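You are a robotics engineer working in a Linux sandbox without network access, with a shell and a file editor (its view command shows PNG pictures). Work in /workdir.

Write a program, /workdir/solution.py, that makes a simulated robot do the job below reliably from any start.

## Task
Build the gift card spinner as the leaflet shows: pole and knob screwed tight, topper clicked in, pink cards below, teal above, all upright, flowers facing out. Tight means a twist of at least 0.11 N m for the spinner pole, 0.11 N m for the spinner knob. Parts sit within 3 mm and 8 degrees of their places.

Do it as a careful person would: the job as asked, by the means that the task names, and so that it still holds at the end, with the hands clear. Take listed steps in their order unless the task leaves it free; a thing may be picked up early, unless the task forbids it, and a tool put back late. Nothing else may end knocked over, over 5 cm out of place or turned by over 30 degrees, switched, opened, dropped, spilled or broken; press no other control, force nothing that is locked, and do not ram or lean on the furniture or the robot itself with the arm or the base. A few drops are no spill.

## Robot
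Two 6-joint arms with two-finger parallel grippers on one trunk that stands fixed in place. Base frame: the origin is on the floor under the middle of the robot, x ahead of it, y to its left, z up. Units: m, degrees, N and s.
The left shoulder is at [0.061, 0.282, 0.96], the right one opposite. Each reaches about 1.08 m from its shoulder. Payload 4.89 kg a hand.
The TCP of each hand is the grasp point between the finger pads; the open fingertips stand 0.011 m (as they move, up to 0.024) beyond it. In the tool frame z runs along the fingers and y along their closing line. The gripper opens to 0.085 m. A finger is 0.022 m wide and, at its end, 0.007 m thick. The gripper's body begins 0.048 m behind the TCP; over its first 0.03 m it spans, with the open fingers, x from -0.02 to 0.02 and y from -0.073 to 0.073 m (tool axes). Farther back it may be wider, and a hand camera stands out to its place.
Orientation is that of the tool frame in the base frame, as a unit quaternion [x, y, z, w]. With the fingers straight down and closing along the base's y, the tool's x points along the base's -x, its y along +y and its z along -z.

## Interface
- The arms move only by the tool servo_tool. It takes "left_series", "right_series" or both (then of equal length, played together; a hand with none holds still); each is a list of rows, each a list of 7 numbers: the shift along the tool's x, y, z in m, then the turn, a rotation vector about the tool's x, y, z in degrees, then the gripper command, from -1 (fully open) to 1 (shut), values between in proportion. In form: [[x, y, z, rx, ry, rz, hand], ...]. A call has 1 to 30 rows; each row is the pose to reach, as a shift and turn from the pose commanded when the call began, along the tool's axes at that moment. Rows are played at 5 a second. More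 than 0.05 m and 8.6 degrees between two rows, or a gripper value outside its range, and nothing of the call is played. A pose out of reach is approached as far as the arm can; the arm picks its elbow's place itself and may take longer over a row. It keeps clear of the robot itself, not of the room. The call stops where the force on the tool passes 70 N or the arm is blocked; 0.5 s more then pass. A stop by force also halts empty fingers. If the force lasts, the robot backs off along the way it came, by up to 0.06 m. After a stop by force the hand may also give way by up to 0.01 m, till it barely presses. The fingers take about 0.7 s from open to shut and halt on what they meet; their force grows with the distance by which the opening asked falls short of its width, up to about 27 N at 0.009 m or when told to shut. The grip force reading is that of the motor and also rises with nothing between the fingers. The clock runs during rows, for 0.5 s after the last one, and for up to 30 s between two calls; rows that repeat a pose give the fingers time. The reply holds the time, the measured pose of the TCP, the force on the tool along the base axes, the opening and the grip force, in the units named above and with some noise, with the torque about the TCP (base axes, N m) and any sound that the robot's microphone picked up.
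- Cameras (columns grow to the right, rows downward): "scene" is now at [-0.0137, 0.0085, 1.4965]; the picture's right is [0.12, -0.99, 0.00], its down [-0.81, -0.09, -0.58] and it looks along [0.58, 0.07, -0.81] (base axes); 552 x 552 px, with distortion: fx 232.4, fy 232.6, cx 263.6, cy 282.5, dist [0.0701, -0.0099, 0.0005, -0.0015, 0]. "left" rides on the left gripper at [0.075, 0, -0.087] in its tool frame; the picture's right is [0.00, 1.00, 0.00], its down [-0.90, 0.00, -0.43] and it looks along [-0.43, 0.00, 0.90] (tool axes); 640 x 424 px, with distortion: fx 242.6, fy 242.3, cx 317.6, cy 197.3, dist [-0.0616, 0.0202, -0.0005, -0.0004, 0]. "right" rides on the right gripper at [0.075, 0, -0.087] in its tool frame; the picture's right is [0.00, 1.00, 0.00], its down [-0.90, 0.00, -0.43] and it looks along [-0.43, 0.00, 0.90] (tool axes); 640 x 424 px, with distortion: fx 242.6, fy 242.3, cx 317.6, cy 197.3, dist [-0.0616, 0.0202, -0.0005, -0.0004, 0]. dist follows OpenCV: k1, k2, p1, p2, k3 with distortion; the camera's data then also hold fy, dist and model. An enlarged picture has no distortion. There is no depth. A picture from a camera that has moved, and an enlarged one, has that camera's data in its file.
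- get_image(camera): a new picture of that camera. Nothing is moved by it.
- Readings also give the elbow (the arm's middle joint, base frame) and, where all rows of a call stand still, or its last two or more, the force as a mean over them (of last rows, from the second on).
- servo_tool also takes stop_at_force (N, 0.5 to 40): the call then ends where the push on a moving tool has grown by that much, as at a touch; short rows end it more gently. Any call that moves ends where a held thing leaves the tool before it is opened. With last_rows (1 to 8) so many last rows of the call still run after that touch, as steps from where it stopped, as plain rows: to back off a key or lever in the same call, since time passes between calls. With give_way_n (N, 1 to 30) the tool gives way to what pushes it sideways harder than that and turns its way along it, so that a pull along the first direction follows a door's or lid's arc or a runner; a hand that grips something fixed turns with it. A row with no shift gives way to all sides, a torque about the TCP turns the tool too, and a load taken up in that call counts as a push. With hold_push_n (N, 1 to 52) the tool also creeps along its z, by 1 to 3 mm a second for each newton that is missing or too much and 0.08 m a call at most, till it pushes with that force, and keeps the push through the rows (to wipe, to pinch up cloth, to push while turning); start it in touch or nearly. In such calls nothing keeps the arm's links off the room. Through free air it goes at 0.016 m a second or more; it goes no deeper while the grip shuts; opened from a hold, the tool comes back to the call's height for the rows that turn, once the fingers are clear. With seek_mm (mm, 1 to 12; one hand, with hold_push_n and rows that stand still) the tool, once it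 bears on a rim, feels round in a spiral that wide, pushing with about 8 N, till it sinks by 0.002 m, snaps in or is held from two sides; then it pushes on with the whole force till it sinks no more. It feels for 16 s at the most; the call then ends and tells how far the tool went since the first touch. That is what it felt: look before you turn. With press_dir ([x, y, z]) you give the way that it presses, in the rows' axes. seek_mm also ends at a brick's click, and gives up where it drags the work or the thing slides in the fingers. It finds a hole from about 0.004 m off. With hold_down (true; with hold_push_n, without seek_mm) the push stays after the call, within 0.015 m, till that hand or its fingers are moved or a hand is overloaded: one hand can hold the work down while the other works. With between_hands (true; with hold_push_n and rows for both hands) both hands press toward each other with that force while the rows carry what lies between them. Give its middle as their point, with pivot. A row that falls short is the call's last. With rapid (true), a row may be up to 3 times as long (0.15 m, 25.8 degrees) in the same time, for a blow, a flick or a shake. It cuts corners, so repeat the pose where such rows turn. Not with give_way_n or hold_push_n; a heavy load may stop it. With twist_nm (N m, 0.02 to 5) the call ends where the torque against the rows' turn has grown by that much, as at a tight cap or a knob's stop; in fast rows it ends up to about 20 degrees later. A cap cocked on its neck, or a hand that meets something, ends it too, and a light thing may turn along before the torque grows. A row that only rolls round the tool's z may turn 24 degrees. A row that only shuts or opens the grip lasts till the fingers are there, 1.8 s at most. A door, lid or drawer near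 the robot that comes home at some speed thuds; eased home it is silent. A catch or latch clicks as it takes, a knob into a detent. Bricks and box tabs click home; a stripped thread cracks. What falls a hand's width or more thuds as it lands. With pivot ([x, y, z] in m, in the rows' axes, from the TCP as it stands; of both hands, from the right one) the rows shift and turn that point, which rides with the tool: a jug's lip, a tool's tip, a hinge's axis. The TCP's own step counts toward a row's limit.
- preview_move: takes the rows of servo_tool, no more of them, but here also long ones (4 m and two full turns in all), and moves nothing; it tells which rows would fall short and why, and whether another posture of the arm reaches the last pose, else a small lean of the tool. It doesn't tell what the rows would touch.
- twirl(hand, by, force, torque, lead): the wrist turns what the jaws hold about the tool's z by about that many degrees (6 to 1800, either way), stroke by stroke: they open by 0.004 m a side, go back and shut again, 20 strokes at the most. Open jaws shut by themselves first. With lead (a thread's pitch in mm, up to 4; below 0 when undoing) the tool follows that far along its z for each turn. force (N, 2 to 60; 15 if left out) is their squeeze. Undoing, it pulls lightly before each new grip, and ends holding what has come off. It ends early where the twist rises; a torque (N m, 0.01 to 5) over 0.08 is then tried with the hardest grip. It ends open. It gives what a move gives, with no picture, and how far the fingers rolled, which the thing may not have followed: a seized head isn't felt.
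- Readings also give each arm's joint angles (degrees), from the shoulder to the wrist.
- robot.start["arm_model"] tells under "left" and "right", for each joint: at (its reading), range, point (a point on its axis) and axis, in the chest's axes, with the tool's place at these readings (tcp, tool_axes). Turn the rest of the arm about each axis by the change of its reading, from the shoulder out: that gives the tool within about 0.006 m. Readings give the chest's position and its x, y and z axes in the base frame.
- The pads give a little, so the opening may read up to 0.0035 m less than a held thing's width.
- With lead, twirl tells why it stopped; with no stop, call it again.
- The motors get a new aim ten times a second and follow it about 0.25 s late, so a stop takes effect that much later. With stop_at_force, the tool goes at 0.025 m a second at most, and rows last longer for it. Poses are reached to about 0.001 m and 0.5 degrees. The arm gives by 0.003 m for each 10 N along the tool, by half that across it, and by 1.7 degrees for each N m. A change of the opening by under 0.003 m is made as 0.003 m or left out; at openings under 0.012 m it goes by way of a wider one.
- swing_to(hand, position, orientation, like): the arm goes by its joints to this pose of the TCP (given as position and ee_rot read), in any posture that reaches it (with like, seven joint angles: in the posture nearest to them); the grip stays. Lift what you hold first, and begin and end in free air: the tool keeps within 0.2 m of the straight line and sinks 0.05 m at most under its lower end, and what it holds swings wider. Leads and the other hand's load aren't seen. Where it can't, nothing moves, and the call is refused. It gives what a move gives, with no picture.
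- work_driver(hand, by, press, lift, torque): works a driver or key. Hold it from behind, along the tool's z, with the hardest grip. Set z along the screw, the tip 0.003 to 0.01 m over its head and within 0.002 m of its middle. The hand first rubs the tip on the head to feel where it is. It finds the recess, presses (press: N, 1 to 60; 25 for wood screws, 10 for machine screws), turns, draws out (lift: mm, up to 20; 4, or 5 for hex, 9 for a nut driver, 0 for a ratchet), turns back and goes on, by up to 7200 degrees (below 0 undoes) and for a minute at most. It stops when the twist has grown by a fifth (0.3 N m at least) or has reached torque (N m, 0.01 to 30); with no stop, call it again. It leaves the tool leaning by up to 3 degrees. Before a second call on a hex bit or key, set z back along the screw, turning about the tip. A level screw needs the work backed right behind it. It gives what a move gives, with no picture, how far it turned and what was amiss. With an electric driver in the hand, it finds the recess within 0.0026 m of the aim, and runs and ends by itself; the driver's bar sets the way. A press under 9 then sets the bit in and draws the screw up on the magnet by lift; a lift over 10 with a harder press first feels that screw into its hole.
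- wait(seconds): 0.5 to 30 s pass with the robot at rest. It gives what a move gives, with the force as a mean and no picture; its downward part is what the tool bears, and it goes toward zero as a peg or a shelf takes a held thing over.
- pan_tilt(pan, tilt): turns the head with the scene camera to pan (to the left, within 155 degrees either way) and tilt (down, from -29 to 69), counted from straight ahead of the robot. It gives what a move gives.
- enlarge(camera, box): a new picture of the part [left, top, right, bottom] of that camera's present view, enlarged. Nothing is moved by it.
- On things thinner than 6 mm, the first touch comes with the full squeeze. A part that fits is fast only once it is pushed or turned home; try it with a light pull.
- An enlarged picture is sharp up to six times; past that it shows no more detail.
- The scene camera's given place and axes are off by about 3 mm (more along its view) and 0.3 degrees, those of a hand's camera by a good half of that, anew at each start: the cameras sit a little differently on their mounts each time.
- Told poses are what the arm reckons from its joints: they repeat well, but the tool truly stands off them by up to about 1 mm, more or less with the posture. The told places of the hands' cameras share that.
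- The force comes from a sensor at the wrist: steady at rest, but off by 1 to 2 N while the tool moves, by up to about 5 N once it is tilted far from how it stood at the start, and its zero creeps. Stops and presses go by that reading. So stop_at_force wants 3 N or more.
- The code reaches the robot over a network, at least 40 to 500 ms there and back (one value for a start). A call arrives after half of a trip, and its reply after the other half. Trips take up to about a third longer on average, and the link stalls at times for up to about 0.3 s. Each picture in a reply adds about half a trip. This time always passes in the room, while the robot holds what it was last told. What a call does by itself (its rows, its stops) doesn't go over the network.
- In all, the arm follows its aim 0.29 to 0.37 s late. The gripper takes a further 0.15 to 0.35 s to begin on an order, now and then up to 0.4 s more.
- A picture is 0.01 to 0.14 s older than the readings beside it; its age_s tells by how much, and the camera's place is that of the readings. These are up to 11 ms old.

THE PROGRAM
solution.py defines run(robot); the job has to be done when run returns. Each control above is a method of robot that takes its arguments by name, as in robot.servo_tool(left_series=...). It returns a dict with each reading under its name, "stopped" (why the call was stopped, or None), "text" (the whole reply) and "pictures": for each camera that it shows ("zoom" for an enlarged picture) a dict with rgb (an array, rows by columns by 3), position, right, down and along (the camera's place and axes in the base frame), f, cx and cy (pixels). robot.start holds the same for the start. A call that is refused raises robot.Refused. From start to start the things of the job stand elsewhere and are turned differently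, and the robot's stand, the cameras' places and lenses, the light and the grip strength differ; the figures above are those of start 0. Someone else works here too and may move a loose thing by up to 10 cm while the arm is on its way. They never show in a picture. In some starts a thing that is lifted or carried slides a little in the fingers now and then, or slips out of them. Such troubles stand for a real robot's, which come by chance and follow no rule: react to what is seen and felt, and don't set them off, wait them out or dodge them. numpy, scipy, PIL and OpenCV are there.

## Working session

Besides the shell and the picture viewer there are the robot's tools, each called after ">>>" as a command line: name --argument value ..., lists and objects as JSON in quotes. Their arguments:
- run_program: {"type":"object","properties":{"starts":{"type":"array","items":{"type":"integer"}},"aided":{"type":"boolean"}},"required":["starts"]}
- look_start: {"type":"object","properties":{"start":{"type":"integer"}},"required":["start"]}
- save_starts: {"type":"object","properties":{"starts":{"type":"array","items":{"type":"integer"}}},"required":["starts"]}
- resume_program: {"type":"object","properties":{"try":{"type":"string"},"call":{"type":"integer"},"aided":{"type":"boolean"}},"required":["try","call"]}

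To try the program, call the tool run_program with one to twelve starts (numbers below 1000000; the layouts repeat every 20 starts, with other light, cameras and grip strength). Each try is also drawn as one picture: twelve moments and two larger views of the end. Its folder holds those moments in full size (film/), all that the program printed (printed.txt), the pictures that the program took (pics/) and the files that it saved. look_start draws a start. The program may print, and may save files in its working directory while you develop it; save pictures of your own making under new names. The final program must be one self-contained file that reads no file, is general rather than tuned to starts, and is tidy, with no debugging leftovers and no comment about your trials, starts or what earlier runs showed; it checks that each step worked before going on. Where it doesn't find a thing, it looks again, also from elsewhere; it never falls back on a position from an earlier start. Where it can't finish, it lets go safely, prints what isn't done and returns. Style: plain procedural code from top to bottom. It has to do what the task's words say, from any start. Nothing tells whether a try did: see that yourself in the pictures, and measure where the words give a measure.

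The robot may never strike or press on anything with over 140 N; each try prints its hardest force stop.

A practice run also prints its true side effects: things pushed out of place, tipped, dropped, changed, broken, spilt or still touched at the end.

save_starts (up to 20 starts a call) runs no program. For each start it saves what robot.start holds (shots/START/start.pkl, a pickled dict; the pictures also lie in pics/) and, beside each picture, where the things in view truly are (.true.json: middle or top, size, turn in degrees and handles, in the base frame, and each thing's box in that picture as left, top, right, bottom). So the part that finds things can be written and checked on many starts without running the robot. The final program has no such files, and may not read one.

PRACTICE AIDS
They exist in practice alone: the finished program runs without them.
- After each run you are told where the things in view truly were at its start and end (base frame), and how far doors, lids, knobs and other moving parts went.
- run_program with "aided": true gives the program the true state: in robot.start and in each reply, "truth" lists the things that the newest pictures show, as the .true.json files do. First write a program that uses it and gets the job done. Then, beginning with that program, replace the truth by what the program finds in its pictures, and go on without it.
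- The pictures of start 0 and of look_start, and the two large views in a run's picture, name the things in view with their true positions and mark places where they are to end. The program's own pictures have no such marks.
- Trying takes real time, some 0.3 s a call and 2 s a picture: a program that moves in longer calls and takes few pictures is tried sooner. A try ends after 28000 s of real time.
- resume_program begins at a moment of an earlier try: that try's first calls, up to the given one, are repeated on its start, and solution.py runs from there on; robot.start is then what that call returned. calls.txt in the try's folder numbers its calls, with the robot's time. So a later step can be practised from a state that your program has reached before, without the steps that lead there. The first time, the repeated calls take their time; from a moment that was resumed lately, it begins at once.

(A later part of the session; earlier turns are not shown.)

```bash
cd /workdir && for r in 2 12; do echo == $r; grep -n "CARRY topper" runs/015_start$r/log.txt | head -3 | cut -c1-200; n=$(grep -n "CARRY topper.*SPINNER" runs/015_start$r/log.txt | head -1 | cut -d: -f1); sed -n "$n,$((n+42))p" runs/015_start$r/log.txt | cut -c1-200; done
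```

```text
== 2
329:[435 1153s] CARRY topper loose right (0.9342 -0.1008 0.7627 y-15.9 p10.0) -> table (0.7669 -0.1533 0.7627 y-30.0 p10.0) cost 13.3
338:[450 1189s] CARRY topper loose right (0.7723 -0.1564 0.7636 y-30.0 p-40.0) -> SPINNER (0.7070 0.0100 0.9848 y19.6 p56.0) cost 10.7
374:[504 1301s] CARRY topper loose right (0.6248 -0.1133 0.7625 y-106.4 p-50.0) -> SPINNER (0.7093 0.0080 0.9859 y20.9 p46.2) cost 9.6
[450 1189s] CARRY topper loose right (0.7723 -0.1564 0.7636 y-30.0 p-40.0) -> SPINNER (0.7070 0.0100 0.9848 y19.6 p56.0) cost 10.7
[453 1194s]   fit loose topper v453 (0.7310 -0.1320 0.7485 x149.4 t96.0/-31) d [-0.9 1.0 0.0] 0.6deg mark 0.70 true[0.0 -0.8 0.4] t96
[455 1198s]   play {'stop_at_force': 5} off [-0.2 -0.1 0.3] F [-2.0, 0.8, 1.7] M [-0.24, -0.3, -0.02]
[456 1198s]   fit loose topper v456 (0.7308 -0.1323 0.7485 x149.4 t96.0/-31) d [-0.2 -0.3 0.0] 0.0deg mark 0.74 true[0.2 -0.5 0.4] t96
[457 1199s]   grip 0.0561 39.5 F [-2.0, 0.9, 1.6]
[461 1211s]   fit held topper v461 (0.7251 0.0178 0.9655 x18.2 t1.4/119) d [-0.2 0.4 -0.0] 1.7deg mark 0.20! true[2.2 -1.4 -7.5] t2
[461 1211s]   fit held topper v461 (0.7231 0.0166 0.9588 x19.5 t6.0/24) d [6.5 -0.0 1.8] 6.2deg mark 0.42 true[1.2 -0.8 -0.7] t2
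[462 1211s]   fit built foot+13 v462 (0.7271 0.0164 0.7400 x0.0 t0.0/0) d [1.4 -0.3 0.0] 0.0deg mark 0.49 true[-0.1 -1.4 -3.0] t0
[462 1211s]   fit built carousel+4 v462 (0.7271 0.0164 0.8830 x19.5 t0.0/0) d [0.0 0.0 0.0] 0.1deg mark 0.52 true[-0.1 -0.4 0.0] t0
[462 1211s]   fit built foot+13 v462 (0.7274 0.0165 0.7400 x0.0 t0.0/0) d [0.3 0.1 0.0] 0.0deg mark 0.51 true[-0.4 -1.5 -3.0] t0
[464 1213s]   fit held topper v464 (0.7268 0.0168 0.9655 x19.7 t0.3/27) d [0.3 0.8 -0.0] 0.2deg mark 0.38 true[1.1 -0.9 -0.5] t8
[464 1213s]   fit held topper v464 (0.7285 0.0175 0.9656 x19.7 t2.6/-161) d [-0.9 0.0 1.6] 2.9deg mark 0.38! true[0.7 -1.1 -0.6] t8
[465 1213s]   fit built foot+13 v465 (0.7272 0.0165 0.7400 x0.0 t0.0/0) d [-0.2 -0.0 0.0] 0.0deg mark 0.51 true[-0.2 -1.5 -3.0] t0
[465 1213s]   fit built carousel+4 v465 (0.7272 0.0165 0.8830 x19.7 t0.0/0) d [0.0 0.0 0.0] 0.2deg mark 0.49 true[-0.2 -0.5 0.0] t0
[465 1213s]   fit built foot+13 v465 (0.7282 0.0168 0.7400 x0.0 t0.0/0) d [1.0 0.3 0.0] 0.0deg mark 0.52 true[-1.2 -1.8 -3.0] t0
[467 1217s]    reply servo_tool ['stopped in row 7 (right hand): TOUCH'] 
[467 1217s]   play {'stop_at_force': 4} off [0.2 0.2 12.8] F [2.6, -2.8, -2.6] M [0.29, -0.38, 0.47]
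[468 1234s]    reply servo_tool ['the right tool went since the first touch: [-0.0001, -0.0003, -0.0017]'] 
[468 1234s]   play {'hold_push_n': 8, 'seek_mm': 3} off [-0.4 -0.7 -1.9] F [1.2, -5.0, 3.0] M [0.21, -0.51, 0.39]
[469 1236s]    reply servo_tool ['stopped in row 3 (right hand): TOUCH'] 
[469 1236s]   play {'stop_at_force': 4} off [0.2 0.3 11.2] F [2.6, -3.5, -2.4] M [0.27, -0.43, 0.44]
[470 1243s]    reply servo_tool ['the right tool went since the first touch: [0.0043, -0.0018, -0.0133]', 'stopped in row 3 (right hand): it sank and bears again, or is held from two sides'] 
[470 1243s]   play {'hold_push_n': 8, 'seek_mm': 3} off [4.2 -1.5 -13.0] F [1.6, -2.8, -2.7] M [0.27, -0.36, 0.47]
[471 1244s]   play {'stop_at_force': 4} off [0.3 0.0 -0.9] F [3.3, -2.3, -3.9] M [0.26, -0.38, 0.44]
[473 1247s]    reply servo_tool ['heard: thud'] 
[474 1247s]   fit built foot+13 v474 (0.7288 0.0171 0.7400 x0.0 t0.0/0) d [0.7 0.3 0.0] 0.0deg mark 0.49 true[-1.8 -2.1 -3.0] t0
[474 1247s]   fit built carousel+4 v474 (0.7288 0.0171 0.8830 x20.4 t0.0/0) d [0.0 -0.0 0.0] 0.8deg mark 0.32 true[-1.8 -1.1 0.0] t0
[474 1247s]   fit built foot+13 v474 (0.7319 0.0180 0.7400 x0.0 t0.0/0) d [3.1 0.9 0.0] 0.0deg mark 0.45 true[-4.9 -3.0 -3.0] t0
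[475 1247s]   fit loose topper v475 (0.7319 0.0180 0.9400 x72.4 t0.0/0) d [0.0 -0.0 0.0] 52.2deg mark 0.17! true[-101.9 -113.0 -222.0] t96
[475 1247s]   fit loose topper v475 (0.7319 0.0180 0.9400 x20.2 t0.0/0) d [0.0 0.0 -0.0] 0.0deg mark 0.15! true[-101.9 -113.0 -222.0] t96
[475 1247s]   fit loose topper v475 (0.7319 0.0180 0.9540 x20.2 t0.0/0) d [0.0 0.0 14.0] 0.0deg mark 0.27! true[-101.9 -113.0 -236.0] t96
[475 1247s] TROUBLE next_step the topper is not seen on the spinner
[504 1301s]   search foot [482, 484, 486, 489, 491, 495, 497, 499, 502, 504] [([0.727, 0.015, 0.78], 0.39, '3')]
[504 1301s]   fit loose block v504 (0.8799 -0.2045 0.7400 x0.2 t0.0/0) d [0.2 -1.5 0.0] 0.1deg mark 0.40! true[0.1 -0.5 0.0] t0
[504 1301s]   search topper [482, 484, 486, 489, 491, 495, 497, 499, 502, 504] [([0.63, -0.094, 0.746], 0.66, '1'), ([0.625, -0.112, 0.746], 0.61, '18')]
[504 1301s]   in place topper [('(0.7271 0.0145 0.9512 x90.1 t0.0/0)', 0.17)]
[504 1301s] CARRY topper loose right (0.6248 -0.1133 0.7625 y-106.4 p-50.0) -> SPINNER (0.7093 0.0080 0.9859 y20.9 p46.2) cost 9.6
[509 1318s]   fit loose topper v509 (0.6380 -0.0683 0.7485 x73.6 t96.0/-106) d [-0.3 -0.7 0.0] 0.0deg mark 0.65 true[-0.1 0.0 0.4] t96
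[511 1322s]   play {'stop_at_force': 5} off [-0.2 -0.5 0.3] F [-0.8, -1.6, -1.0] M [0.16, -0.14, 0.01]
[512 1322s]   fit loose topper v512 (0.6380 -0.0684 0.7485 x73.5 t96.0/-107) d [0.0 -0.0 0.0] 0.1deg mark 0.68 true[-0.1 0.1 0.4] t96
[513 1324s]   grip 0.0561 39.4 F [-0.7, -1.0, -1.1]
[518 1339s]   fit held topper v518 (0.7277 0.0146 0.9665 x20.8 t0.7/-43) d [0.6 0.5 -0.0] 0.6deg mark 0.42 true[0.1 -1.3 -0.5] t1
[518 1339s]   fit held topper v518 (0.7288 0.0150 0.9665 x20.8 t2.2/-144) d [-0.8 0.0 0.8] 2.5deg mark 0.41! true[0.1 -1.3 -0.5] t1
== 12
304:[363 1132s] CARRY topper loose right (0.8760 -0.1157 0.7625 y-66.5 p-50.0) -> SPINNER (0.6707 -0.0547 0.9859 y29.9 p46.0) cost 10.6
[363 1132s] CARRY topper loose right (0.8760 -0.1157 0.7625 y-66.5 p-50.0) -> SPINNER (0.6707 -0.0547 0.9859 y29.9 p46.0) cost 10.6
[369 1154s]   fit loose topper v369 (0.8566 -0.0717 0.7485 x113.7 t96.0/-66) d [-0.4 0.4 0.0] 0.2deg mark 0.76 true[0.2 0.2 0.4] t96
[371 1159s]   play {'stop_at_force': 5} off [-0.2 -0.0 0.5] F [2.8, 2.4, 1.4] M [-0.31, 0.28, 0.37]
[372 1159s]   fit loose topper v372 (0.8565 -0.0717 0.7485 x113.9 t96.0/-66) d [-0.1 -0.0 0.0] 0.2deg mark 0.66 true[0.2 0.1 0.4] t96
[373 1161s]   grip 0.0559 27.1 F [2.6, 2.3, 1.5]
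[378 1177s]   fit held topper v378 (0.6858 -0.0456 0.9653 x30.3 t0.5/-113) d [0.7 0.7 0.0] 0.5deg mark 0.38 true[0.3 -0.2 -0.3] t1
[378 1177s]   fit held topper v378 (0.6873 -0.0448 0.9652 x30.3 t2.5/-143) d [-1.1 0.0 1.3] 2.0deg mark 0.39! true[-0.4 -0.5 -0.2] t1
[379 1177s]   fit built foot+13 v379 (0.6871 -0.0454 0.7400 x0.0 t0.0/0) d [-0.0 -0.2 0.0] 0.0deg mark 0.50 true[-0.1 -0.6 -3.0] t0
[379 1177s]   fit built carousel+4 v379 (0.6871 -0.0454 0.8830 x29.5 t0.0/0) d [0.0 0.0 0.0] 0.4deg mark 0.54 true[-0.1 -0.6 0.0] t0
[379 1177s]   fit built foot+13 v379 (0.6873 -0.0454 0.7400 x0.0 t0.0/0) d [0.1 0.0 0.0] 0.0deg mark 0.52 true[-0.3 -0.6 -3.0] t0
[381 1184s]   play {'stop_at_force': 4} off [0.0 0.0 -0.1] F [0.3, 2.2, 0.8] M [-0.17, 0.09, -0.2]
[384 1188s]   fit built foot+13 v384 (0.6873 -0.0455 0.7400 x0.0 t0.0/0) d [0.0 -0.1 0.0] 0.0deg mark 0.50 true[-0.3 -0.5 -3.0] t0
[384 1188s]   fit built carousel+4 v384 (0.6873 -0.0455 0.8830 x29.8 t0.0/0) d [0.0 0.0 0.0] 0.3deg mark 0.54 true[-0.3 -0.5 0.0] t0
[384 1188s]   fit built foot+13 v384 (0.6875 -0.0454 0.7400 x0.0 t0.0/0) d [0.1 0.1 0.0] 0.0deg mark 0.50 true[-0.5 -0.6 -3.0] t0
[385 1188s]   fit loose topper v385 (0.6875 -0.0454 0.9400 x16.8 t0.0/0) d [0.0 -0.0 0.0] 12.9deg mark 0.30 true[-0.5 -0.6 1.0] t0
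[385 1188s]   fit loose topper v385 (0.6875 -0.0454 0.9404 x16.5 t0.0/0) d [0.0 0.0 0.4] 0.0deg mark 0.28! true[-0.5 -0.6 0.6] t0
[385 1188s]   fit loose topper v385 (0.6875 -0.0454 0.9412 x16.5 t0.0/0) d [0.0 0.0 1.2] 0.0deg mark 0.29! true[-0.5 -0.6 -0.2] t0
[385 1188s] TROUBLE next_step the topper is not seen on the spinner
[414 1251s]   search foot [392, 394, 396, 399, 401, 405, 407, 409, 412, 414] [([0.688, -0.046, 0.78], 0.41, '3'), ([0.602, 0.756, 0.78], 0.15, '807')]
[414 1251s]   fit loose block v409 (0.8810 -0.3052 0.7400 x0.3 t0.0/0) d [1.3 -0.4 0.0] 0.1deg mark 0.52! 
[414 1251s]   search topper [392, 394, 396, 399, 401, 405, 407, 409, 412, 414] [([1.047, 0.072, 0.746], 0.36, '440'), ([0.476, 0.67, 0.746], 0.29, '779')]
[414 1251s]   in place topper [('(0.6877 -0.0464 0.9403 x27.2 t0.0/0)', 0.54)]
[417 1259s]   fit built foot+13 v417 (0.6875 -0.0458 0.7400 x0.0 t0.0/0) d [-0.1 0.6 0.0] 0.0deg mark 0.48 true[-0.5 -0.2 -3.0] t0
[417 1259s]   fit built carousel+4 v417 (0.6875 -0.0458 0.8830 x29.7 t0.0/0) d [-0.0 0.0 0.0] 0.0deg mark 0.60 true[-0.5 -0.2 0.0] t0
[417 1259s]   fit built foot+13 v417 (0.6876 -0.0457 0.7400 x0.0 t0.0/0) d [0.1 0.2 0.0] 0.0deg mark 0.49 true[-0.6 -0.3 -3.0] t0
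[418 1259s]   fit loose topper v418 (0.6876 -0.0457 0.9400 x26.9 t0.0/0) d [-0.0 0.0 0.0] 2.6deg mark 0.31 true[-0.6 -0.3 1.0] t0
[418 1259s]   fit loose topper v418 (0.6876 -0.0457 0.9413 x26.2 t0.0/0) d [0.0 0.0 1.3] 0.0deg mark 0.31 true[-0.6 -0.3 -0.3] t0
[418 1259s]   fit loose topper v418 (0.6876 -0.0457 0.9452 x23.9 t0.0/0) d [0.0 0.0 3.9] 0.0deg mark 0.18! true[-0.6 -0.3 -4.2] t0
[421 1268s]    reply servo_tool ['stopped in row 10 (right hand): TOUCH'] 
[421 1268s]   play {'stop_at_force': 5} off [0.6 0.1 7.7] F [-0.8, -0.9, 0.8] M [0.15, -0.05, 0.03]
[422 1272s]    reply servo_tool ['heard: snap'] 
[422 1272s]   play {'hold_push_n': 35} off [-0.5 0.5 -1.5] F [-3.4, -2.7, 35.2] M [0.06, -0.02, 0.03]
[426 1278s]   fit built foot+13 v426 (0.6874 -0.0458 0.7400 x0.0 t0.0/0) d [-0.2 -0.2 0.0] 0.0deg mark 0.49 true[-0.4 -0.2 -3.0] t0
[426 1278s]   fit built carousel+4 v426 (0.6874 -0.0458 0.8830 x29.1 t0.0/0) d [-0.0 -0.0 0.0] 0.4deg mark 0.44 true[-0.4 -0.2 0.0] t0
[426 1278s]   fit built foot+13 v426 (0.6879 -0.0462 0.7400 x0.0 t0.0/0) d [0.4 -0.4 0.0] 0.0deg mark 0.40 true[-0.9 0.2 -3.0] t0
[427 1278s]   fit loose topper v427 (0.6879 -0.0462 0.9400 x21.8 t0.0/0) d [-0.0 -0.0 0.0] 6.5deg mark 0.34 true[-0.9 0.2 -0.0] t0
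[427 1278s]   fit loose topper v427 (0.6879 -0.0462 0.9406 x19.6 t0.0/0) d [0.0 0.0 0.6] 0.0deg mark 0.22! true[-0.9 0.2 -0.6] t0
[427 1278s]   fit loose topper v427 (0.6879 -0.0462 0.9406 x19.6 t0.0/0) d [0.0 0.0 0.6] 0.0deg mark 0.21! true[-0.9 0.2 -0.6] t0
[427 1278s] TROUBLE next_step the topper is not seen on the spinner
[456 1345s]   search foot [434, 436, 438, 441, 443, 447, 449, 451, 454, 456] [([0.689, -0.046, 0.78], 0.38, '3'), ([0.898, -0.322, 0.78], 0.1, '348')]
[456 1345s]   fit loose block v454 (0.8807 -0.3052 0.7400 x0.6 t0.0/0) d [0.9 -0.5 0.0] 0.5deg mark 0.47! true[-0.7 0.2 0.0] t0
[456 1345s]   search topper [434, 436, 438, 441, 443, 447, 449, 451, 454, 456] [([1.075, -0.263, 0.746], 0.29, '497'), ([1.055, -0.264, 0.746], 0.27, '482')]
[456 1345s]   in place topper [('(0.6886 -0.0461 0.9380 x27.1 t0.0/0)', 0.47)]
```

```bash
cd /workdir && export OMP_NUM_THREADS=1 OPENBLAS_NUM_THREADS=1 && cat dev/show.py && cat dev/lib.py && python3 dev/show.py 015_start12 378 385 418 427
```

```text
# show.py run n n n ... : the views with the fits made on them
exec(open('/workdir/dev/lib.py').read())
ims=[]
for a in sys.argv[1:]:
    if '_' in a: run='runs/'+a; F=fits_of(run); continue
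    n=int(a); v=view_of(run,n); last={}
    for f in F:
        if n in f['views']:
            for i in f['which']: last[i]=(f['before'][i]['kind'],np.array(f['motion'])@np.array(f['before'][i]['pose']))
    im=np.ascontiguousarray(draw(v,list(last.values()),2,None,1.25)); cv2.putText(im,f'{run[9:]} {n}',(5,40),0,1.3,(255,255,255),3); ims.append(im)
c=min(3,len(ims)) if len(ims)!=4 else 2
sheet(ims,'m.png',c,(600,440) if c>2 else (860,600))
import glob, json, sys, time
from PIL import Image
for _f in sorted(glob.glob('/workdir/src/*.py')):
    exec(compile(open(_f).read(), _f, 'exec'))
np.set_printoptions(precision=4, suppress=True, linewidth=160)
NAMES={'spinner foot':'foot','bearing ring':'ring','card carousel':'carousel','spinner pole':'pole','spinner knob':'knob','price topper':'topper','gift card pack':'card','slotted card holder':'holder'}
def load(path, hand=None, table=None):
    d=json.load(open(path+'.json')); d['rgb']=np.array(Image.open(path+'.png').convert('RGB'))
    if 'read' in d:
        r=d['read']
        hand=hand or min(HANDS,key=lambda h:np.linalg.norm(np.array(r[h+'_position'])-d['position']))
        tool=frame(r[hand+'_position'],Rotation.from_quat(r[hand+'_ee_rot']).as_matrix()); w=r[hand+'_grip_width']
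    else: tool=frame([0,0,5]); w=.085
    v=make_view(d,tool,w,table); v['rgb']=d['rgb']; v['truth']=d.get('truth') or []; v['name']=path; v['side']=hand; v['w']=w
    return v
def tpose(t, kind=None):
    kind=kind or NAMES[t['name']]; c=np.array(t['centre']); yaw=t['yaw']
    if kind in('card','pink','teal'): return frame([c[0],c[1],c[2]-.038],turn(Z,yaw-90))
    if kind=='holder': return frame([c[0],c[1],TABLE],turn(Z,yaw-90))
    if t['tilt']<10: return frame([c[0],c[1],t['foot_top_z'][0]],turn(Z,yaw))
    if kind=='knob': R=turn(Z,yaw+180)@turn(Y,90); return frame(c-R@[0,0,.018],R)
    if kind=='topper': R=turn(Z,yaw-90)@turn(Y,96); return frame(c-R@[0,0,.0275],R)
def draw(v, items, sc=2, crop=None, gain=1.0):
    im=np.clip(v['rgb'].astype(np.float32)*gain,0,255).astype(np.uint8)
    im=cv2.resize(im,None,fx=sc,fy=sc,interpolation=cv2.INTER_CUBIC); allp=[]
    for kind,pose in items:
        e=outline(MODELS[kind],pose,v,[(MODELS[k]['solids'],p) for k,p in items if p is not pose])
        if not len(e['points']): continue
        p=(project(v,e['points'])+.5)*sc-.5; allp.append(p)
        for q,r in zip(p,e['rim']): cv2.circle(im,(int(round(q[0])),int(round(q[1]))),2,(0,255,0) if r else (255,255,0),-1)
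    if crop and allp:
        p=np.vstack(allp); lo=np.maximum(p.min(0)-crop,0).astype(int); hi=(p.max(0)+crop).astype(int); im=im[lo[1]:hi[1],lo[0]:hi[0]]
    return im[::-1,::-1]
def sheet(ims, out, cols=3, size=(640,480)):
    W=np.zeros((size[1]*((len(ims)+cols-1)//cols),size[0]*cols,3),np.uint8)
    for k,i in enumerate(ims):
        s=min(size[0]/i.shape[1],size[1]/i.shape[0]); i=cv2.resize(np.ascontiguousarray(i),None,fx=s,fy=s,interpolation=cv2.INTER_AREA if s<1 else cv2.INTER_CUBIC)[:size[1],:size[0]]
        W[(k//cols)*size[1]:(k//cols)*size[1]+i.shape[0],(k%cols)*size[0]:(k%cols)*size[0]+i.shape[1]]=i
    Image.fromarray(W).save(out)
def view_of(run, n):
    d=json.load(open(f'{run}/v{n:03d}.json'))
    cand=sorted(glob.glob(f'{run}/pics/*_zoom.json')); vs=sorted(glob.glob(f'{run}/v*.json'))
    f=cand[vs.index(f'{run}/v{n:03d}.json')-len(vs)]
    d['rgb']=np.array(Image.open(f[:-4]+'png').convert('RGB')); r=d['read']; h=d['side']
    M=np.array(d['mount']) if 'mount' in d else frame(np.array([.07475,0,-.08664])-OLD.get(run.split('start')[1]+h[0],np.zeros(3))*np.array(.001),turn(Y,-25.51)@turn(Z,90))
    v=make_view(d,frame(r[h+'_position'],camera_axes(d)@M[:3,:3].T),M,hand_model(round(1000*min(r[h+'_grip_width'],.085)))['solids'][:-2],np.float32(d['table']))
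    v.update(rgb=d['rgb'],truth=d.get('truth') or [],side=h,n=n,w=r[h+'_grip_width']); return v
def fits_of(run):
    F=[json.loads(l) for l in open(run+'/fits.jsonl')]
    for f in F: f.update({k:np.array(f[k]) for k in('pose','start','motion') if k in f})
    return F
def ruled(im, x0, y0, px, step=5):
    im=np.ascontiguousarray(np.clip(im,0,255).astype(np.uint8))
    for x in range(int(np.ceil(x0)),int(x0+im.shape[1]/px)+1):
        u=int((x-x0)*px); cv2.line(im,(u,0),(u,im.shape[0] if x%step==0 else 8),(255,0,0),1)
        if x%step==0: cv2.putText(im,str(x),(u+2,24),0,.5,(0,255,0),1)
    for y in range(int(np.ceil(y0)),int(y0+im.shape[0]/px)+1):
        u=int((y-y0)*px); cv2.line(im,(0,u),(im.shape[1] if y%step==0 else 8,u),(255,0,0),1)
        if y%step==0: cv2.putText(im,str(y),(10,u-2),0,.5,(0,255,0),1)
    return im
OLD={'0l':(-.2,.91,-1.4),'0r':(1.93,.05,-1.3),'3l':(2.6,.35,-1.48),'3r':(1.53,.79,-1.9),'7l':(2.65,.67,-1.8),'7r':(-1.5,.18,3.9),'8l':(1.5,1.7,.23),'8r':(-.45,.65,.5),'12l':(-.57,-1.1,1.27),'12r':(-.48,.07,3.2),'10l':(1.28,-1.16,-1.2),'10r':(.92,.28,1.8)}
import pickle
def restore(run,n):
    STATE.clear(); STATE.update(refuted=[],variants=itertools.cycle((0,1,-1))); STATE.update(pickle.load(open(f'/workdir/runs/{run}/s{n:03d}.pkl','rb')))
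```

```bash
cd /workdir && cat src/b_models.py src/c_aview.py src/c_fit.py
```

```text
# ---------------------------------------------------------------- models of the things

# The materials, and how much a step in brightness counts at their outlines beside a step in colour.
COLOURS = {"grey": 0.6, "white": 0.5, "black": 0.6, "pink": 0.3, "teal": 0.3, "brown": 0.12, "pale": 1.0}


def edge_samples(start, end, face_a, face_b, coarsest, colour):
    """Points along an edge, with its direction, the normals of its two faces, the length that each stands for, and
    the size of the coarsest pixels that show it where it is not on the outline."""
    length = np.linalg.norm(end - start)
    count = max(1, round(length / 0.0025))
    return [[*(start + (end - start) * share), *(end - start) / length, *face_a, *face_b, coarsest, length / count,
             list(COLOURS).index(colour)] for share in (np.arange(count) + 0.5) / count]


def line(face, corners, coarsest=1.0):
    """A line that shows on a face, such as the rim of a hole."""
    return [sample for start, end in itertools.pairwise(np.array(corners))
            for sample in edge_samples(start, end, face, face, coarsest, "grey")]


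def hoop(radius, height, face=Z):
    return line(face, circle(radius, height)[np.arange(-1, 24)])


def convex(colour, corners):
    hull = ConvexHull(corners)
    normals, samples = hull.equations[:, :3], []
    for i, (triangle, neighbours) in enumerate(zip(hull.simplices, hull.neighbors)):
        for k, j in enumerate(neighbours):
            if j > i and normals[i] @ normals[j] < 0.9999:
                start, end = hull.points[np.delete(triangle, k)]
                samples += edge_samples(start, end, normals[i], normals[j], normals[i] @ normals[j] < 0.5, colour)
    return {"planes": np.unique(hull.equations.round(7), axis=0), "corners": hull.points[hull.vertices],
            "samples": samples, "colour": colour}


def circle(radius, height, count=24):
    angles = np.linspace(0, 2 * np.pi, count, endpoint=False)
    radius *= 3 / (2 + np.cos(angles[1] / 2))
    return np.c_[radius * np.cos(angles), radius * np.sin(angles), np.full(count, height)]


def rod(colour, radius, low, high, bevel_low=0.0, bevel_high=0.0):
    rings = {(radius - bevel_low, low), (radius, low + bevel_low), (radius, high - bevel_high),
             (radius - bevel_high, high)}
    return convex(colour, np.vstack([circle(*ring, 64 if radius > 0.05 else 24) for ring in sorted(rings)]))


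def slab(colour, depth, width, low, high, pose=np.eye(4), flare=0.0):
    return convex(colour, apply(pose, [(i * (depth + more) / 2, j * (width + more) / 2, z) for i in (-1, 1)
                                       for j in (-1, 1) for z, more in ((low, 0), (high, flare))]))


def model(pieces, period=360, lines=(), probe_step=0.007):
    """The period is the turn about its z after which the thing has the same shape; 0 if it is round.
    Its edges serve to fit it to pictures; its probes and planes serve to measure gaps."""
    samples = np.vstack([piece["samples"] for piece in pieces] + list(lines))
    points, solids = samples[:, :3], [piece["planes"] for piece in pieces]
    probes = np.vstack([points[np.unique(np.floor(points / probe_step), axis=0, return_index=True)[1]]]
                       + [piece["corners"][::1 + len(piece["corners"]) // 24] for piece in pieces])
    low, high = points.min(0), points.max(0)
    return {"points": points, "along": samples[:, 3:6], "face_a": samples[:, 6:9], "face_b": samples[:, 9:12],
            "coarsest": samples[:, 12], "length": samples[:, 13], "colour": samples[:, 14].astype(int),
            "pieces": pieces, "solids": solids, "planes": np.vstack(solids), "probes": probes,
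            "starts": np.cumsum([0] + [len(planes) for planes in solids[:-1]]), "period": period,
            "middle": (low + high) / 2, "radius": np.linalg.norm(points - (low + high) / 2, axis=1).max()}


def joined(shapes, poses):
    """The edges and solids of several shapes, each at its pose, as one shape."""
    pairs = list(zip(shapes, poses))
    whole = {key: np.concatenate([shape[key] for shape in shapes]) for key in ("coarsest", "length", "colour")}
    for key in ("along", "face_a", "face_b"):
        whole[key] = np.vstack([shape[key] @ pose[:3, :3].T for shape, pose in pairs])
    whole["points"] = np.vstack([apply(pose, shape["points"]) for shape, pose in pairs])
    whole["solids"] = [planes @ inverse(pose) for shape, pose in pairs for planes in shape["solids"]]
    return {**whole, "middle": apply(poses[0], shapes[0]["middle"])}


def distances(shape, pose, points):
    """How far the points are outside a shape, at least; below 0 inside."""
    heights = apply(inverse(pose), points) @ shape["planes"][:, :3].T + shape["planes"][:, 3]
    return np.maximum.reduceat(heights, shape["starts"], axis=1).min(1)


def gap(shape_a, pose_a, shape_b, pose_b):
    rough = (np.linalg.norm(apply(pose_a, shape_a["middle"]) - apply(pose_b, shape_b["middle"]))
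             - shape_a["radius"] - shape_b["radius"])
    if rough > 0.03:
        return rough
    return min(distances(shape_a, pose_a, apply(pose_b, shape_b["probes"])).min(),
               distances(shape_b, pose_b, apply(pose_a, shape_a["probes"])).min())


def flower():
    """The lines of the flower on a card's face."""
    petal = np.array([(0, 3.4, 8.5), (0, 3.7, 12), (0, 2.8, 15.5), (0, 1.3, 17.8), (0, 0, 18.5)]) / 1000
    shapes = [petal * [1, side, 1] @ turn(X, angle) for angle in range(0, 360, 45) for side in (1, -1)]
    heart = circle(0.0045, 0, 12)[np.arange(-1, 12), ::-1]
    return [line(X, corners + [0.003, 0, 0.051], 0.0005) for corners in shapes + [heart]]


POCKETS = [frame(axes=turn(Z, 90 * i)) @ frame([0.0517, 0, 0]) for i in range(4)]
MODELS = {
    "foot": model([rod("brown", 0.0735, 0.005, 0.016, 0, 0.002), rod("grey", 0.005, 0.016, 0.0625),
                   rod("grey", 0.004, 0.0625, 0.075, 0, 0.0014)], 0, [hoop(0.0027, 0.075)]),
    "carousel": model([rod("black", 0.012, 0, 0.034), slab("black", 0.0138, 0.091, 0, 0.004),
                       slab("black", 0.091, 0.0138, 0, 0.004)]
                      + [slab("black", 0.0124, 0.063, 0, 0.0253, pocket, 0.0013) for pocket in POCKETS], 90,
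                      [hoop(0.00525, 0.033), hoop(0.00625, 0.034)]),
    "pink": model([slab("pink", 0.0057, 0.0557, 0, 0.076)], 180, flower()),
    "teal": model([slab("teal", 0.0057, 0.0557, 0, 0.076)], 180, flower()),
    "topper": model([slab("white", 0.0066, 0.0555, 0.02, 0.055), rod("pale", 0.007, 0.0145, 0.02),
                     rod("pale", 0.0028, 0.001, 0.0145, 0.002)], 180),
    "ring": model([rod("white", 0.015, 0, 0.012, 0.0006, 0.0006)], 0,
                  [hoop(0.00525, 0.011), hoop(0.00625, 0.012), hoop(0.0147, 0.0117)]),
    "pole": model([rod("pale", 0.0124, 0, 0.08), rod("grey", 0.005, 0.08, 0.1145),
                   rod("grey", 0.004, 0.1145, 0.127, 0, 0.0014)], 0, [hoop(0.0027, 0.127)]),
    "block": model([slab("brown", 0.044, 0.044, 0, 0.022)], 90),
    "knob": model([rod("brown", 0.0138, 0, 0.036, 0.0006, 0.0006)], 0),
}
SLOT = model([slab("pale", 0.046, 0.08, -0.008, 0), slab("pale", 0.014, 0.065, 0, 0.016)])
CARDS = ("pink", "teal")
COUNTS = {"foot": 1, "carousel": 2, "pink": 4, "teal": 4, "topper": 1, "ring": 1, "pole": 1, "block": 1, "knob": 1}

# The ways in which a thing can rest: its turn about its y, the height of its origin over the table, the turn about
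# the vertical after which it looks the same, and the colour and height of the section by which it is searched for.
STANCES = {
    "foot": [(0, 0, 0, "brown", 0.012)],
    "carousel": [(0, 0, 90, "black", 0.02)],
    "pink": [(0, 0.008, 180, "pink", 0.06), (0, 0, 180, "pink", 0.052), (90, 0.003, 180, "pink", 0.003)],
    "teal": [(0, 0.008, 180, "teal", 0.06), (0, 0, 180, "teal", 0.052), (90, 0.003, 180, "teal", 0.003)],
    "topper": [(96, 0.0085, 360, "white", 0.005)],
    "ring": [(0, 0, 0, "white", 0.008), (90, 0.015, 180, "white", 0.015)],
    "pole": [(0, 0, 0, "pale", 0.04), (90, 0.0125, 360, "grey", 0.0125)],
    "block": [(0, 0, 90, "brown", 0.015)],
    "knob": [(90, 0.014, 180, "brown", 0.014), (0, 0, 0, "brown", 0.02)],
}


# The edges of the wide open finger pads that the hand's camera sees, in the tool frame.
PAD_LINES = [(X, [(11, 43.55, -26), (11, 43.55, 7), (11, 48.55, 7), (11, 48.55, -26)]),
             (X, [(11, 52.1, -27), (11, 52.1, -6)]), (-Y, [(-7, 42.5, 11.4), (6, 42.5, 11.4)]),
             (-Y, [(10.4, 42.5, 6), (10.4, 42.5, -25.9), (-11.35, 42.5, -25.9), (-11.35, 42.5, 7)])]
PADS = model([slab("black", 0.04, 0.076, -0.085, -0.048) | {"samples": np.zeros((0, 15))}],
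             lines=[line(face * mirror, np.array(corners) * mirror / 1000)
                    for face, corners in PAD_LINES for mirror in ([1, 1, 1], [1, -1, 1])])


def finger_tip(opening):
    """How far the fingertips stand beyond the TCP."""
    return np.sqrt(0.05715 ** 2 - (opening / 2 - 0.005) ** 2) - 0.0328


@functools.cache
def hand_model(millimetres):
    """The gripper at an opening, in the tool frame. The last two pieces, neck and camera, are never in view."""
    inner, tip = millimetres / 2000, finger_tip(millimetres / 1000)
    pad = [(inner, tip - 0.04), (inner + 0.018, tip - 0.04), (inner + 0.0075, tip), (inner, tip)]
    links = [(0.004, -0.08), (0.06, -0.08), (max(0.062, inner + 0.031), -0.055), (inner + 0.022, tip - 0.034),
             (inner + 0.007, tip - 0.034)]
    palm = [(x * half, y * 0.038, z) for half, z in ((0.02, -0.085), (0.02, -0.06), (0.004, -0.048))
            for x in (-1, 1) for y in (-1, 1)]
    pieces = [convex("black", [(x, side * y, z) for y, z in section for x in (-half, half)])
              for section, half in ((pad, 0.011), (links, 0.02)) for side in (1, -1)] + [convex("black", palm)]
    camera = frame([0.075, 0, -0.087], turn(Y, -25.6))
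    return model(pieces + [rod("black", 0.04, -0.22, -0.078), slab("black", 0.048, 0.048, -0.03, 0.003, camera)],
                 probe_step=0.05)


# ---------------------------------------------------------------- pictures

def colour_maps(image):
    """How much each pixel looks like each material. The image is divided by the table's colour."""
    logs = np.log(cv2.GaussianBlur(image, (0, 0), 0.8) + 0.03)
    light, red, blue = logs.mean(2), logs[..., 0] - logs[..., 1], logs[..., 2] - logs[..., 1]
    grey = expit((blue - 0.15) / 0.03) * expit((red + 0.45) / 0.04) * expit((-0.02 - red) / 0.03)
    bright = 0.6 * expit((light - 0.25) / 0.08) + 0.4 * expit((light + 0.35) / 0.08)
    return {"grey": grey, "white": grey * bright, "black": grey * expit(-(light + 0.1) / 0.1),
            "pink": expit(red / 0.03) * expit((blue - 0.3) / 0.04), "teal": expit((-0.5 - red) / 0.05),
            "brown": expit((red - 0.06) / 0.02) * expit((0.22 - blue) / 0.03),
            "pale": expit((0.1 - np.abs(red)) / 0.03) * expit((0.18 - np.abs(blue + 0.03)) / 0.03)}


def make_view(picture, tool, mount, hand_solids, table_colour):
    rgb, camera = picture["rgb"].astype(np.float32), tool @ mount
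    view = {"f": picture["f"], "centre": np.array([picture["cx"], picture["cy"]]), "pose": camera,
            "into": inverse(camera), "tool": tool, "hand": (hand_solids, tool)}
    columns, rows = np.meshgrid(np.arange(0, rgb.shape[1] + 4, 4), np.arange(0, rgb.shape[0] + 4, 4))
    rays = np.c_[(np.c_[columns.ravel(), rows.ravel()] - view["centre"]) / view["f"], np.ones(rows.size)]
    covered = hidden(apply(view["pose"], rays), view["pose"][:3, 3], *view["hand"]).reshape(rows.shape)
    view["past fingers"] = np.float32(~ndimage.binary_dilation(covered))
    if table_colour is None:
        table_colour = np.median(rgb[rgb[..., 0] > 1.25 * rgb[..., 2]], axis=0)
    view.update(table_colour=table_colour, image=rgb / table_colour)
    view["colours"] = colour_maps(view["image"])
    return view


# ---------------------------------------------------------------- fitting models to pictures

def project(view, points):
    local = apply(view["into"], points)
    return local[..., :2] * (view["f"] / np.maximum(local[..., 2:], 0.01)) + view["centre"]


def lookup(image, pixels):
    """The image's values at pixels, given as rows by columns by (u, v)."""
    return cv2.remap(image, pixels.astype(np.float32), None, cv2.INTER_LINEAR, borderMode=cv2.BORDER_REPLICATE)


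def in_picture(view, pixels, border=3):
    return np.all((pixels > border) & (pixels < np.array(view["image"].shape[1::-1]) - 1 - border), axis=-1)


def hidden(points, eye, solids, pose=np.eye(4), behind=False):
    """Which points have one of the solids before them (or, with behind, anywhere on their line of sight)."""
    back = inverse(pose)
    eye = apply(back, eye)
    rays = apply(back, points) - eye
    result = np.zeros(len(rays), bool)
    limit = 9 if behind else 1 - 0.0015 / np.linalg.norm(rays, axis=1)
    for planes in solids:
        rates = planes[:, :3] @ rays.T + 1e-12
        shares = -(planes @ [*eye, 1] + 0.0001)[:, None] / rates
        enter = np.where(rates < 0, shares, 0).max(0)
        result |= (enter < np.where(rates > 0, shares, 9).min(0)) & (enter < limit)
    return result


def outline(shape, pose, view, others=()):
    """The model's edges that the view can show: points, directions, outward normals, lengths, on the rim or not."""
    eye = apply(inverse(pose), view["pose"][:3, 3])
    sight = eye - shape["points"]
    sight /= np.linalg.norm(sight, axis=1)[:, None]
    facing_a, facing_b = np.sum(shape["face_a"] * sight, 1), np.sum(shape["face_b"] * sight, 1)
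    contour = (facing_a > 0) != (facing_b > 0)
    pixel = np.linalg.norm(eye - shape["middle"]) / view["f"]
    keep = np.flatnonzero(contour | (shape["coarsest"] > pixel) & (facing_a > 0.1) & (facing_b > 0.1))
    keep = keep[~hidden(shape["points"][keep], eye, shape["solids"])]
    points = apply(pose, shape["points"][keep])
    seen = in_picture(view, project(view, points))
    for solids, place in (view["hand"], *others):
        if seen.any():
            seen[seen] = ~hidden(points[seen], view["pose"][:3, 3], solids, place)
    keep, points = keep[seen], points[seen]
    out = np.cross(shape["along"][keep], sight[keep])
    foreshortening = np.linalg.norm(out, axis=1) + 1e-9
    out *= (np.sign(np.sum(out * (shape["face_a"] + shape["face_b"])[keep], 1) + 1e-9) / foreshortening)[:, None]
    rim = contour[keep] & ~hidden(shape["points"][keep] + 0.0015 * out, eye, shape["solids"], behind=True)
    return {"points": points, "along": shape["along"][keep] @ pose[:3, :3].T, "out": out @ pose[:3, :3].T,
            "length": shape["length"][keep] * foreshortening, "rim": rim, "colour": shape["colour"][keep]}


def edge_profiles(edges, view, offsets):
    """How much the picture looks like each edge, at each offset along the edge's normal."""
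    across = edges["points"][:, None] + offsets[:, None] * edges["out"][:, None]
    pixels = [project(view, across + slide * edges["along"][:, None] * edges["length"][:, None, None])
              for slide in (0, -0.4, -0.2, 0.2, 0.4)]
    colours = sum(lookup(view["image"], p) for p in pixels) / len(pixels)
    light = colours.mean(2)
    light_weight = np.where(edges["rim"], np.array(list(COLOURS.values()))[edges["colour"]], 1)
    colours -= ((1 - light_weight[:, None]) * light)[..., None]
    pixel = np.linalg.norm(edges["points"].mean(0) - view["pose"][:3, 3]) / view["f"]
    step = offsets[1] - offsets[0]
    width = max(1.2 * pixel, 0.0003, 0.8 * step) / step
    slope = np.linalg.norm(ndimage.gaussian_filter1d(colours, width, axis=1, order=1), axis=2) * width
    level = 0.25 + ndimage.gaussian_filter1d(light, 3 * width, axis=1)
    strength = slope / (slope + level * (0.01 + 0.02 * light_weight[:, None]))
    strength *= (slope / (ndimage.maximum_filter1d(slope, 2 * int(2 * width) + 1, axis=1) + 1e-6)) ** 3
    likeness = sum(lookup(view["colours"][colour], pixels[0]) * (edges["colour"] == i)[:, None]
                   for i, colour in enumerate(COLOURS) if i in edges["colour"])
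    gap = int(max(2.5 * pixel, 0.001) / step + 1)
    inside, outside = (ndimage.shift(likeness, (0, way * gap), order=0, mode="nearest") for way in (1, -1))
    return strength * np.where(edges["rim"][:, None], 0.3 + 0.7 * inside * (1 - 0.5 * outside), 0.6)


def moved(pose, middle, motion):
    """The pose after a shift (motion[:3]) and a turn about the middle (motion[3:], in radians)."""
    axes = cv2.Rodrigues(np.array(motion[3:]))[0]
    return frame(middle + motion[:3] - axes @ middle, axes) @ pose


def shift(direction, span):
    return np.r_[span * np.asarray(direction), 0, 0, 0]


def twist(axis, span):
    return np.r_[0, 0, 0, np.radians(span) * np.asarray(axis)]


def solve_edges(profiles, offsets, rates, weights, amounts, widths):
    """The amounts of motion that bring the edges onto the nearest peaks in their profiles."""
    before, level, after = profiles[:, :-2], profiles[:, 1:-1], profiles[:, 2:]
    rows, columns = np.nonzero((level > before) & (level >= after) & (level > 0.05))
    before, level, after = before[rows, columns], level[rows, columns], after[rows, columns]
    peaks = offsets[columns + 1] + (offsets[1] - offsets[0]) * (after - before) / (4 * level - 2 * (before + after))
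    for width in widths:
        misses = peaks - rates[rows] @ amounts
        near = level ** 2 * np.exp(-0.5 * (misses / width) ** 2)
        trust = weights[rows] * near ** 2 / (np.bincount(rows, near)[rows] + 1e-9)
        pulls = rates[rows].T * trust
        amounts = amounts + np.linalg.solve(pulls @ rates[rows] + 1e-10 * np.eye(len(amounts)), pulls @ misses)
    return amounts


def fit_round(shape, pose, views, freedoms, others, count):
    """The best few poses within the freedoms at which the model's edges lie on the pictures', each with its mark."""
    middle = apply(pose, shape["middle"])
    parts = [(view, outline(shape, pose, view, others)) for view in views]
    parts = [(view, edges) for view, edges in parts if len(edges["points"]) > 5]
    if not parts:
        return [(pose, 0.0)]
    rates = np.vstack([np.c_[edges["out"], np.cross(edges["points"] - middle, edges["out"])] @ freedoms.T
                       for _, edges in parts])
    weights = np.concatenate([edges["length"] for _, edges in parts])
    weights /= weights.sum()
    offsets = np.linspace(-1, 1, 81) * (np.linalg.norm(rates, axis=1).max() + 0.002)
    step = offsets[1] - offsets[0]
    profiles = np.vstack([edge_profiles(edges, view, offsets) for view, edges in parts])

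    def mark(table, amounts):
        return table[np.arange(len(rates)), np.clip(np.rint(amounts @ rates.T / step + 40), 0, 80).astype(int)] @ weights

    ticks = np.linspace(-1, 1, {1: 41, 2: 31, 3: 13, 4: 9}[len(freedoms)])
    trials = np.stack(np.meshgrid(*[ticks] * len(freedoms)), -1)
    blur = max(0.3 * (ticks[1] - ticks[0]) * np.linalg.norm(rates, axis=1).mean(), step)
    marks = mark(ndimage.gaussian_filter1d(profiles, blur / step, axis=1), trials) * (1 - 0.03 * np.sum(trials ** 2, -1))
    peaks = marks == ndimage.maximum_filter(marks, 3)
    solutions = [solve_edges(profiles, offsets, rates, weights, trial, np.geomspace(2 * blur, max(step, 0.0003), 10))
                 for trial in trials[peaks][np.argsort(-marks[peaks])[:count]]]
    profiles = ndimage.maximum_filter1d(profiles, 2 * int(0.0004 / step) + 1, axis=1)
    return [(moved(pose, middle, amounts @ freedoms), float(mark(profiles, amounts))) for amounts in solutions]


def fit(shape, pose, views, freedoms, others=(), rounds=3, rivals=1):
    """Moves the model within the freedoms (shifts and twists) onto the pictures. Gives its pose and a mark, 0 to 1."""
    results = [(pose, 0.0)]
    for i in range(rounds):
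        results = [result for pose, _ in results
                   for result in fit_round(shape, pose, views, np.array(freedoms) / 3 ** i, others, 1 if i else rivals)]
        results = sorted(results, key=lambda result: -result[1])[:rivals if i < 2 else 1]
    return results[0]
```

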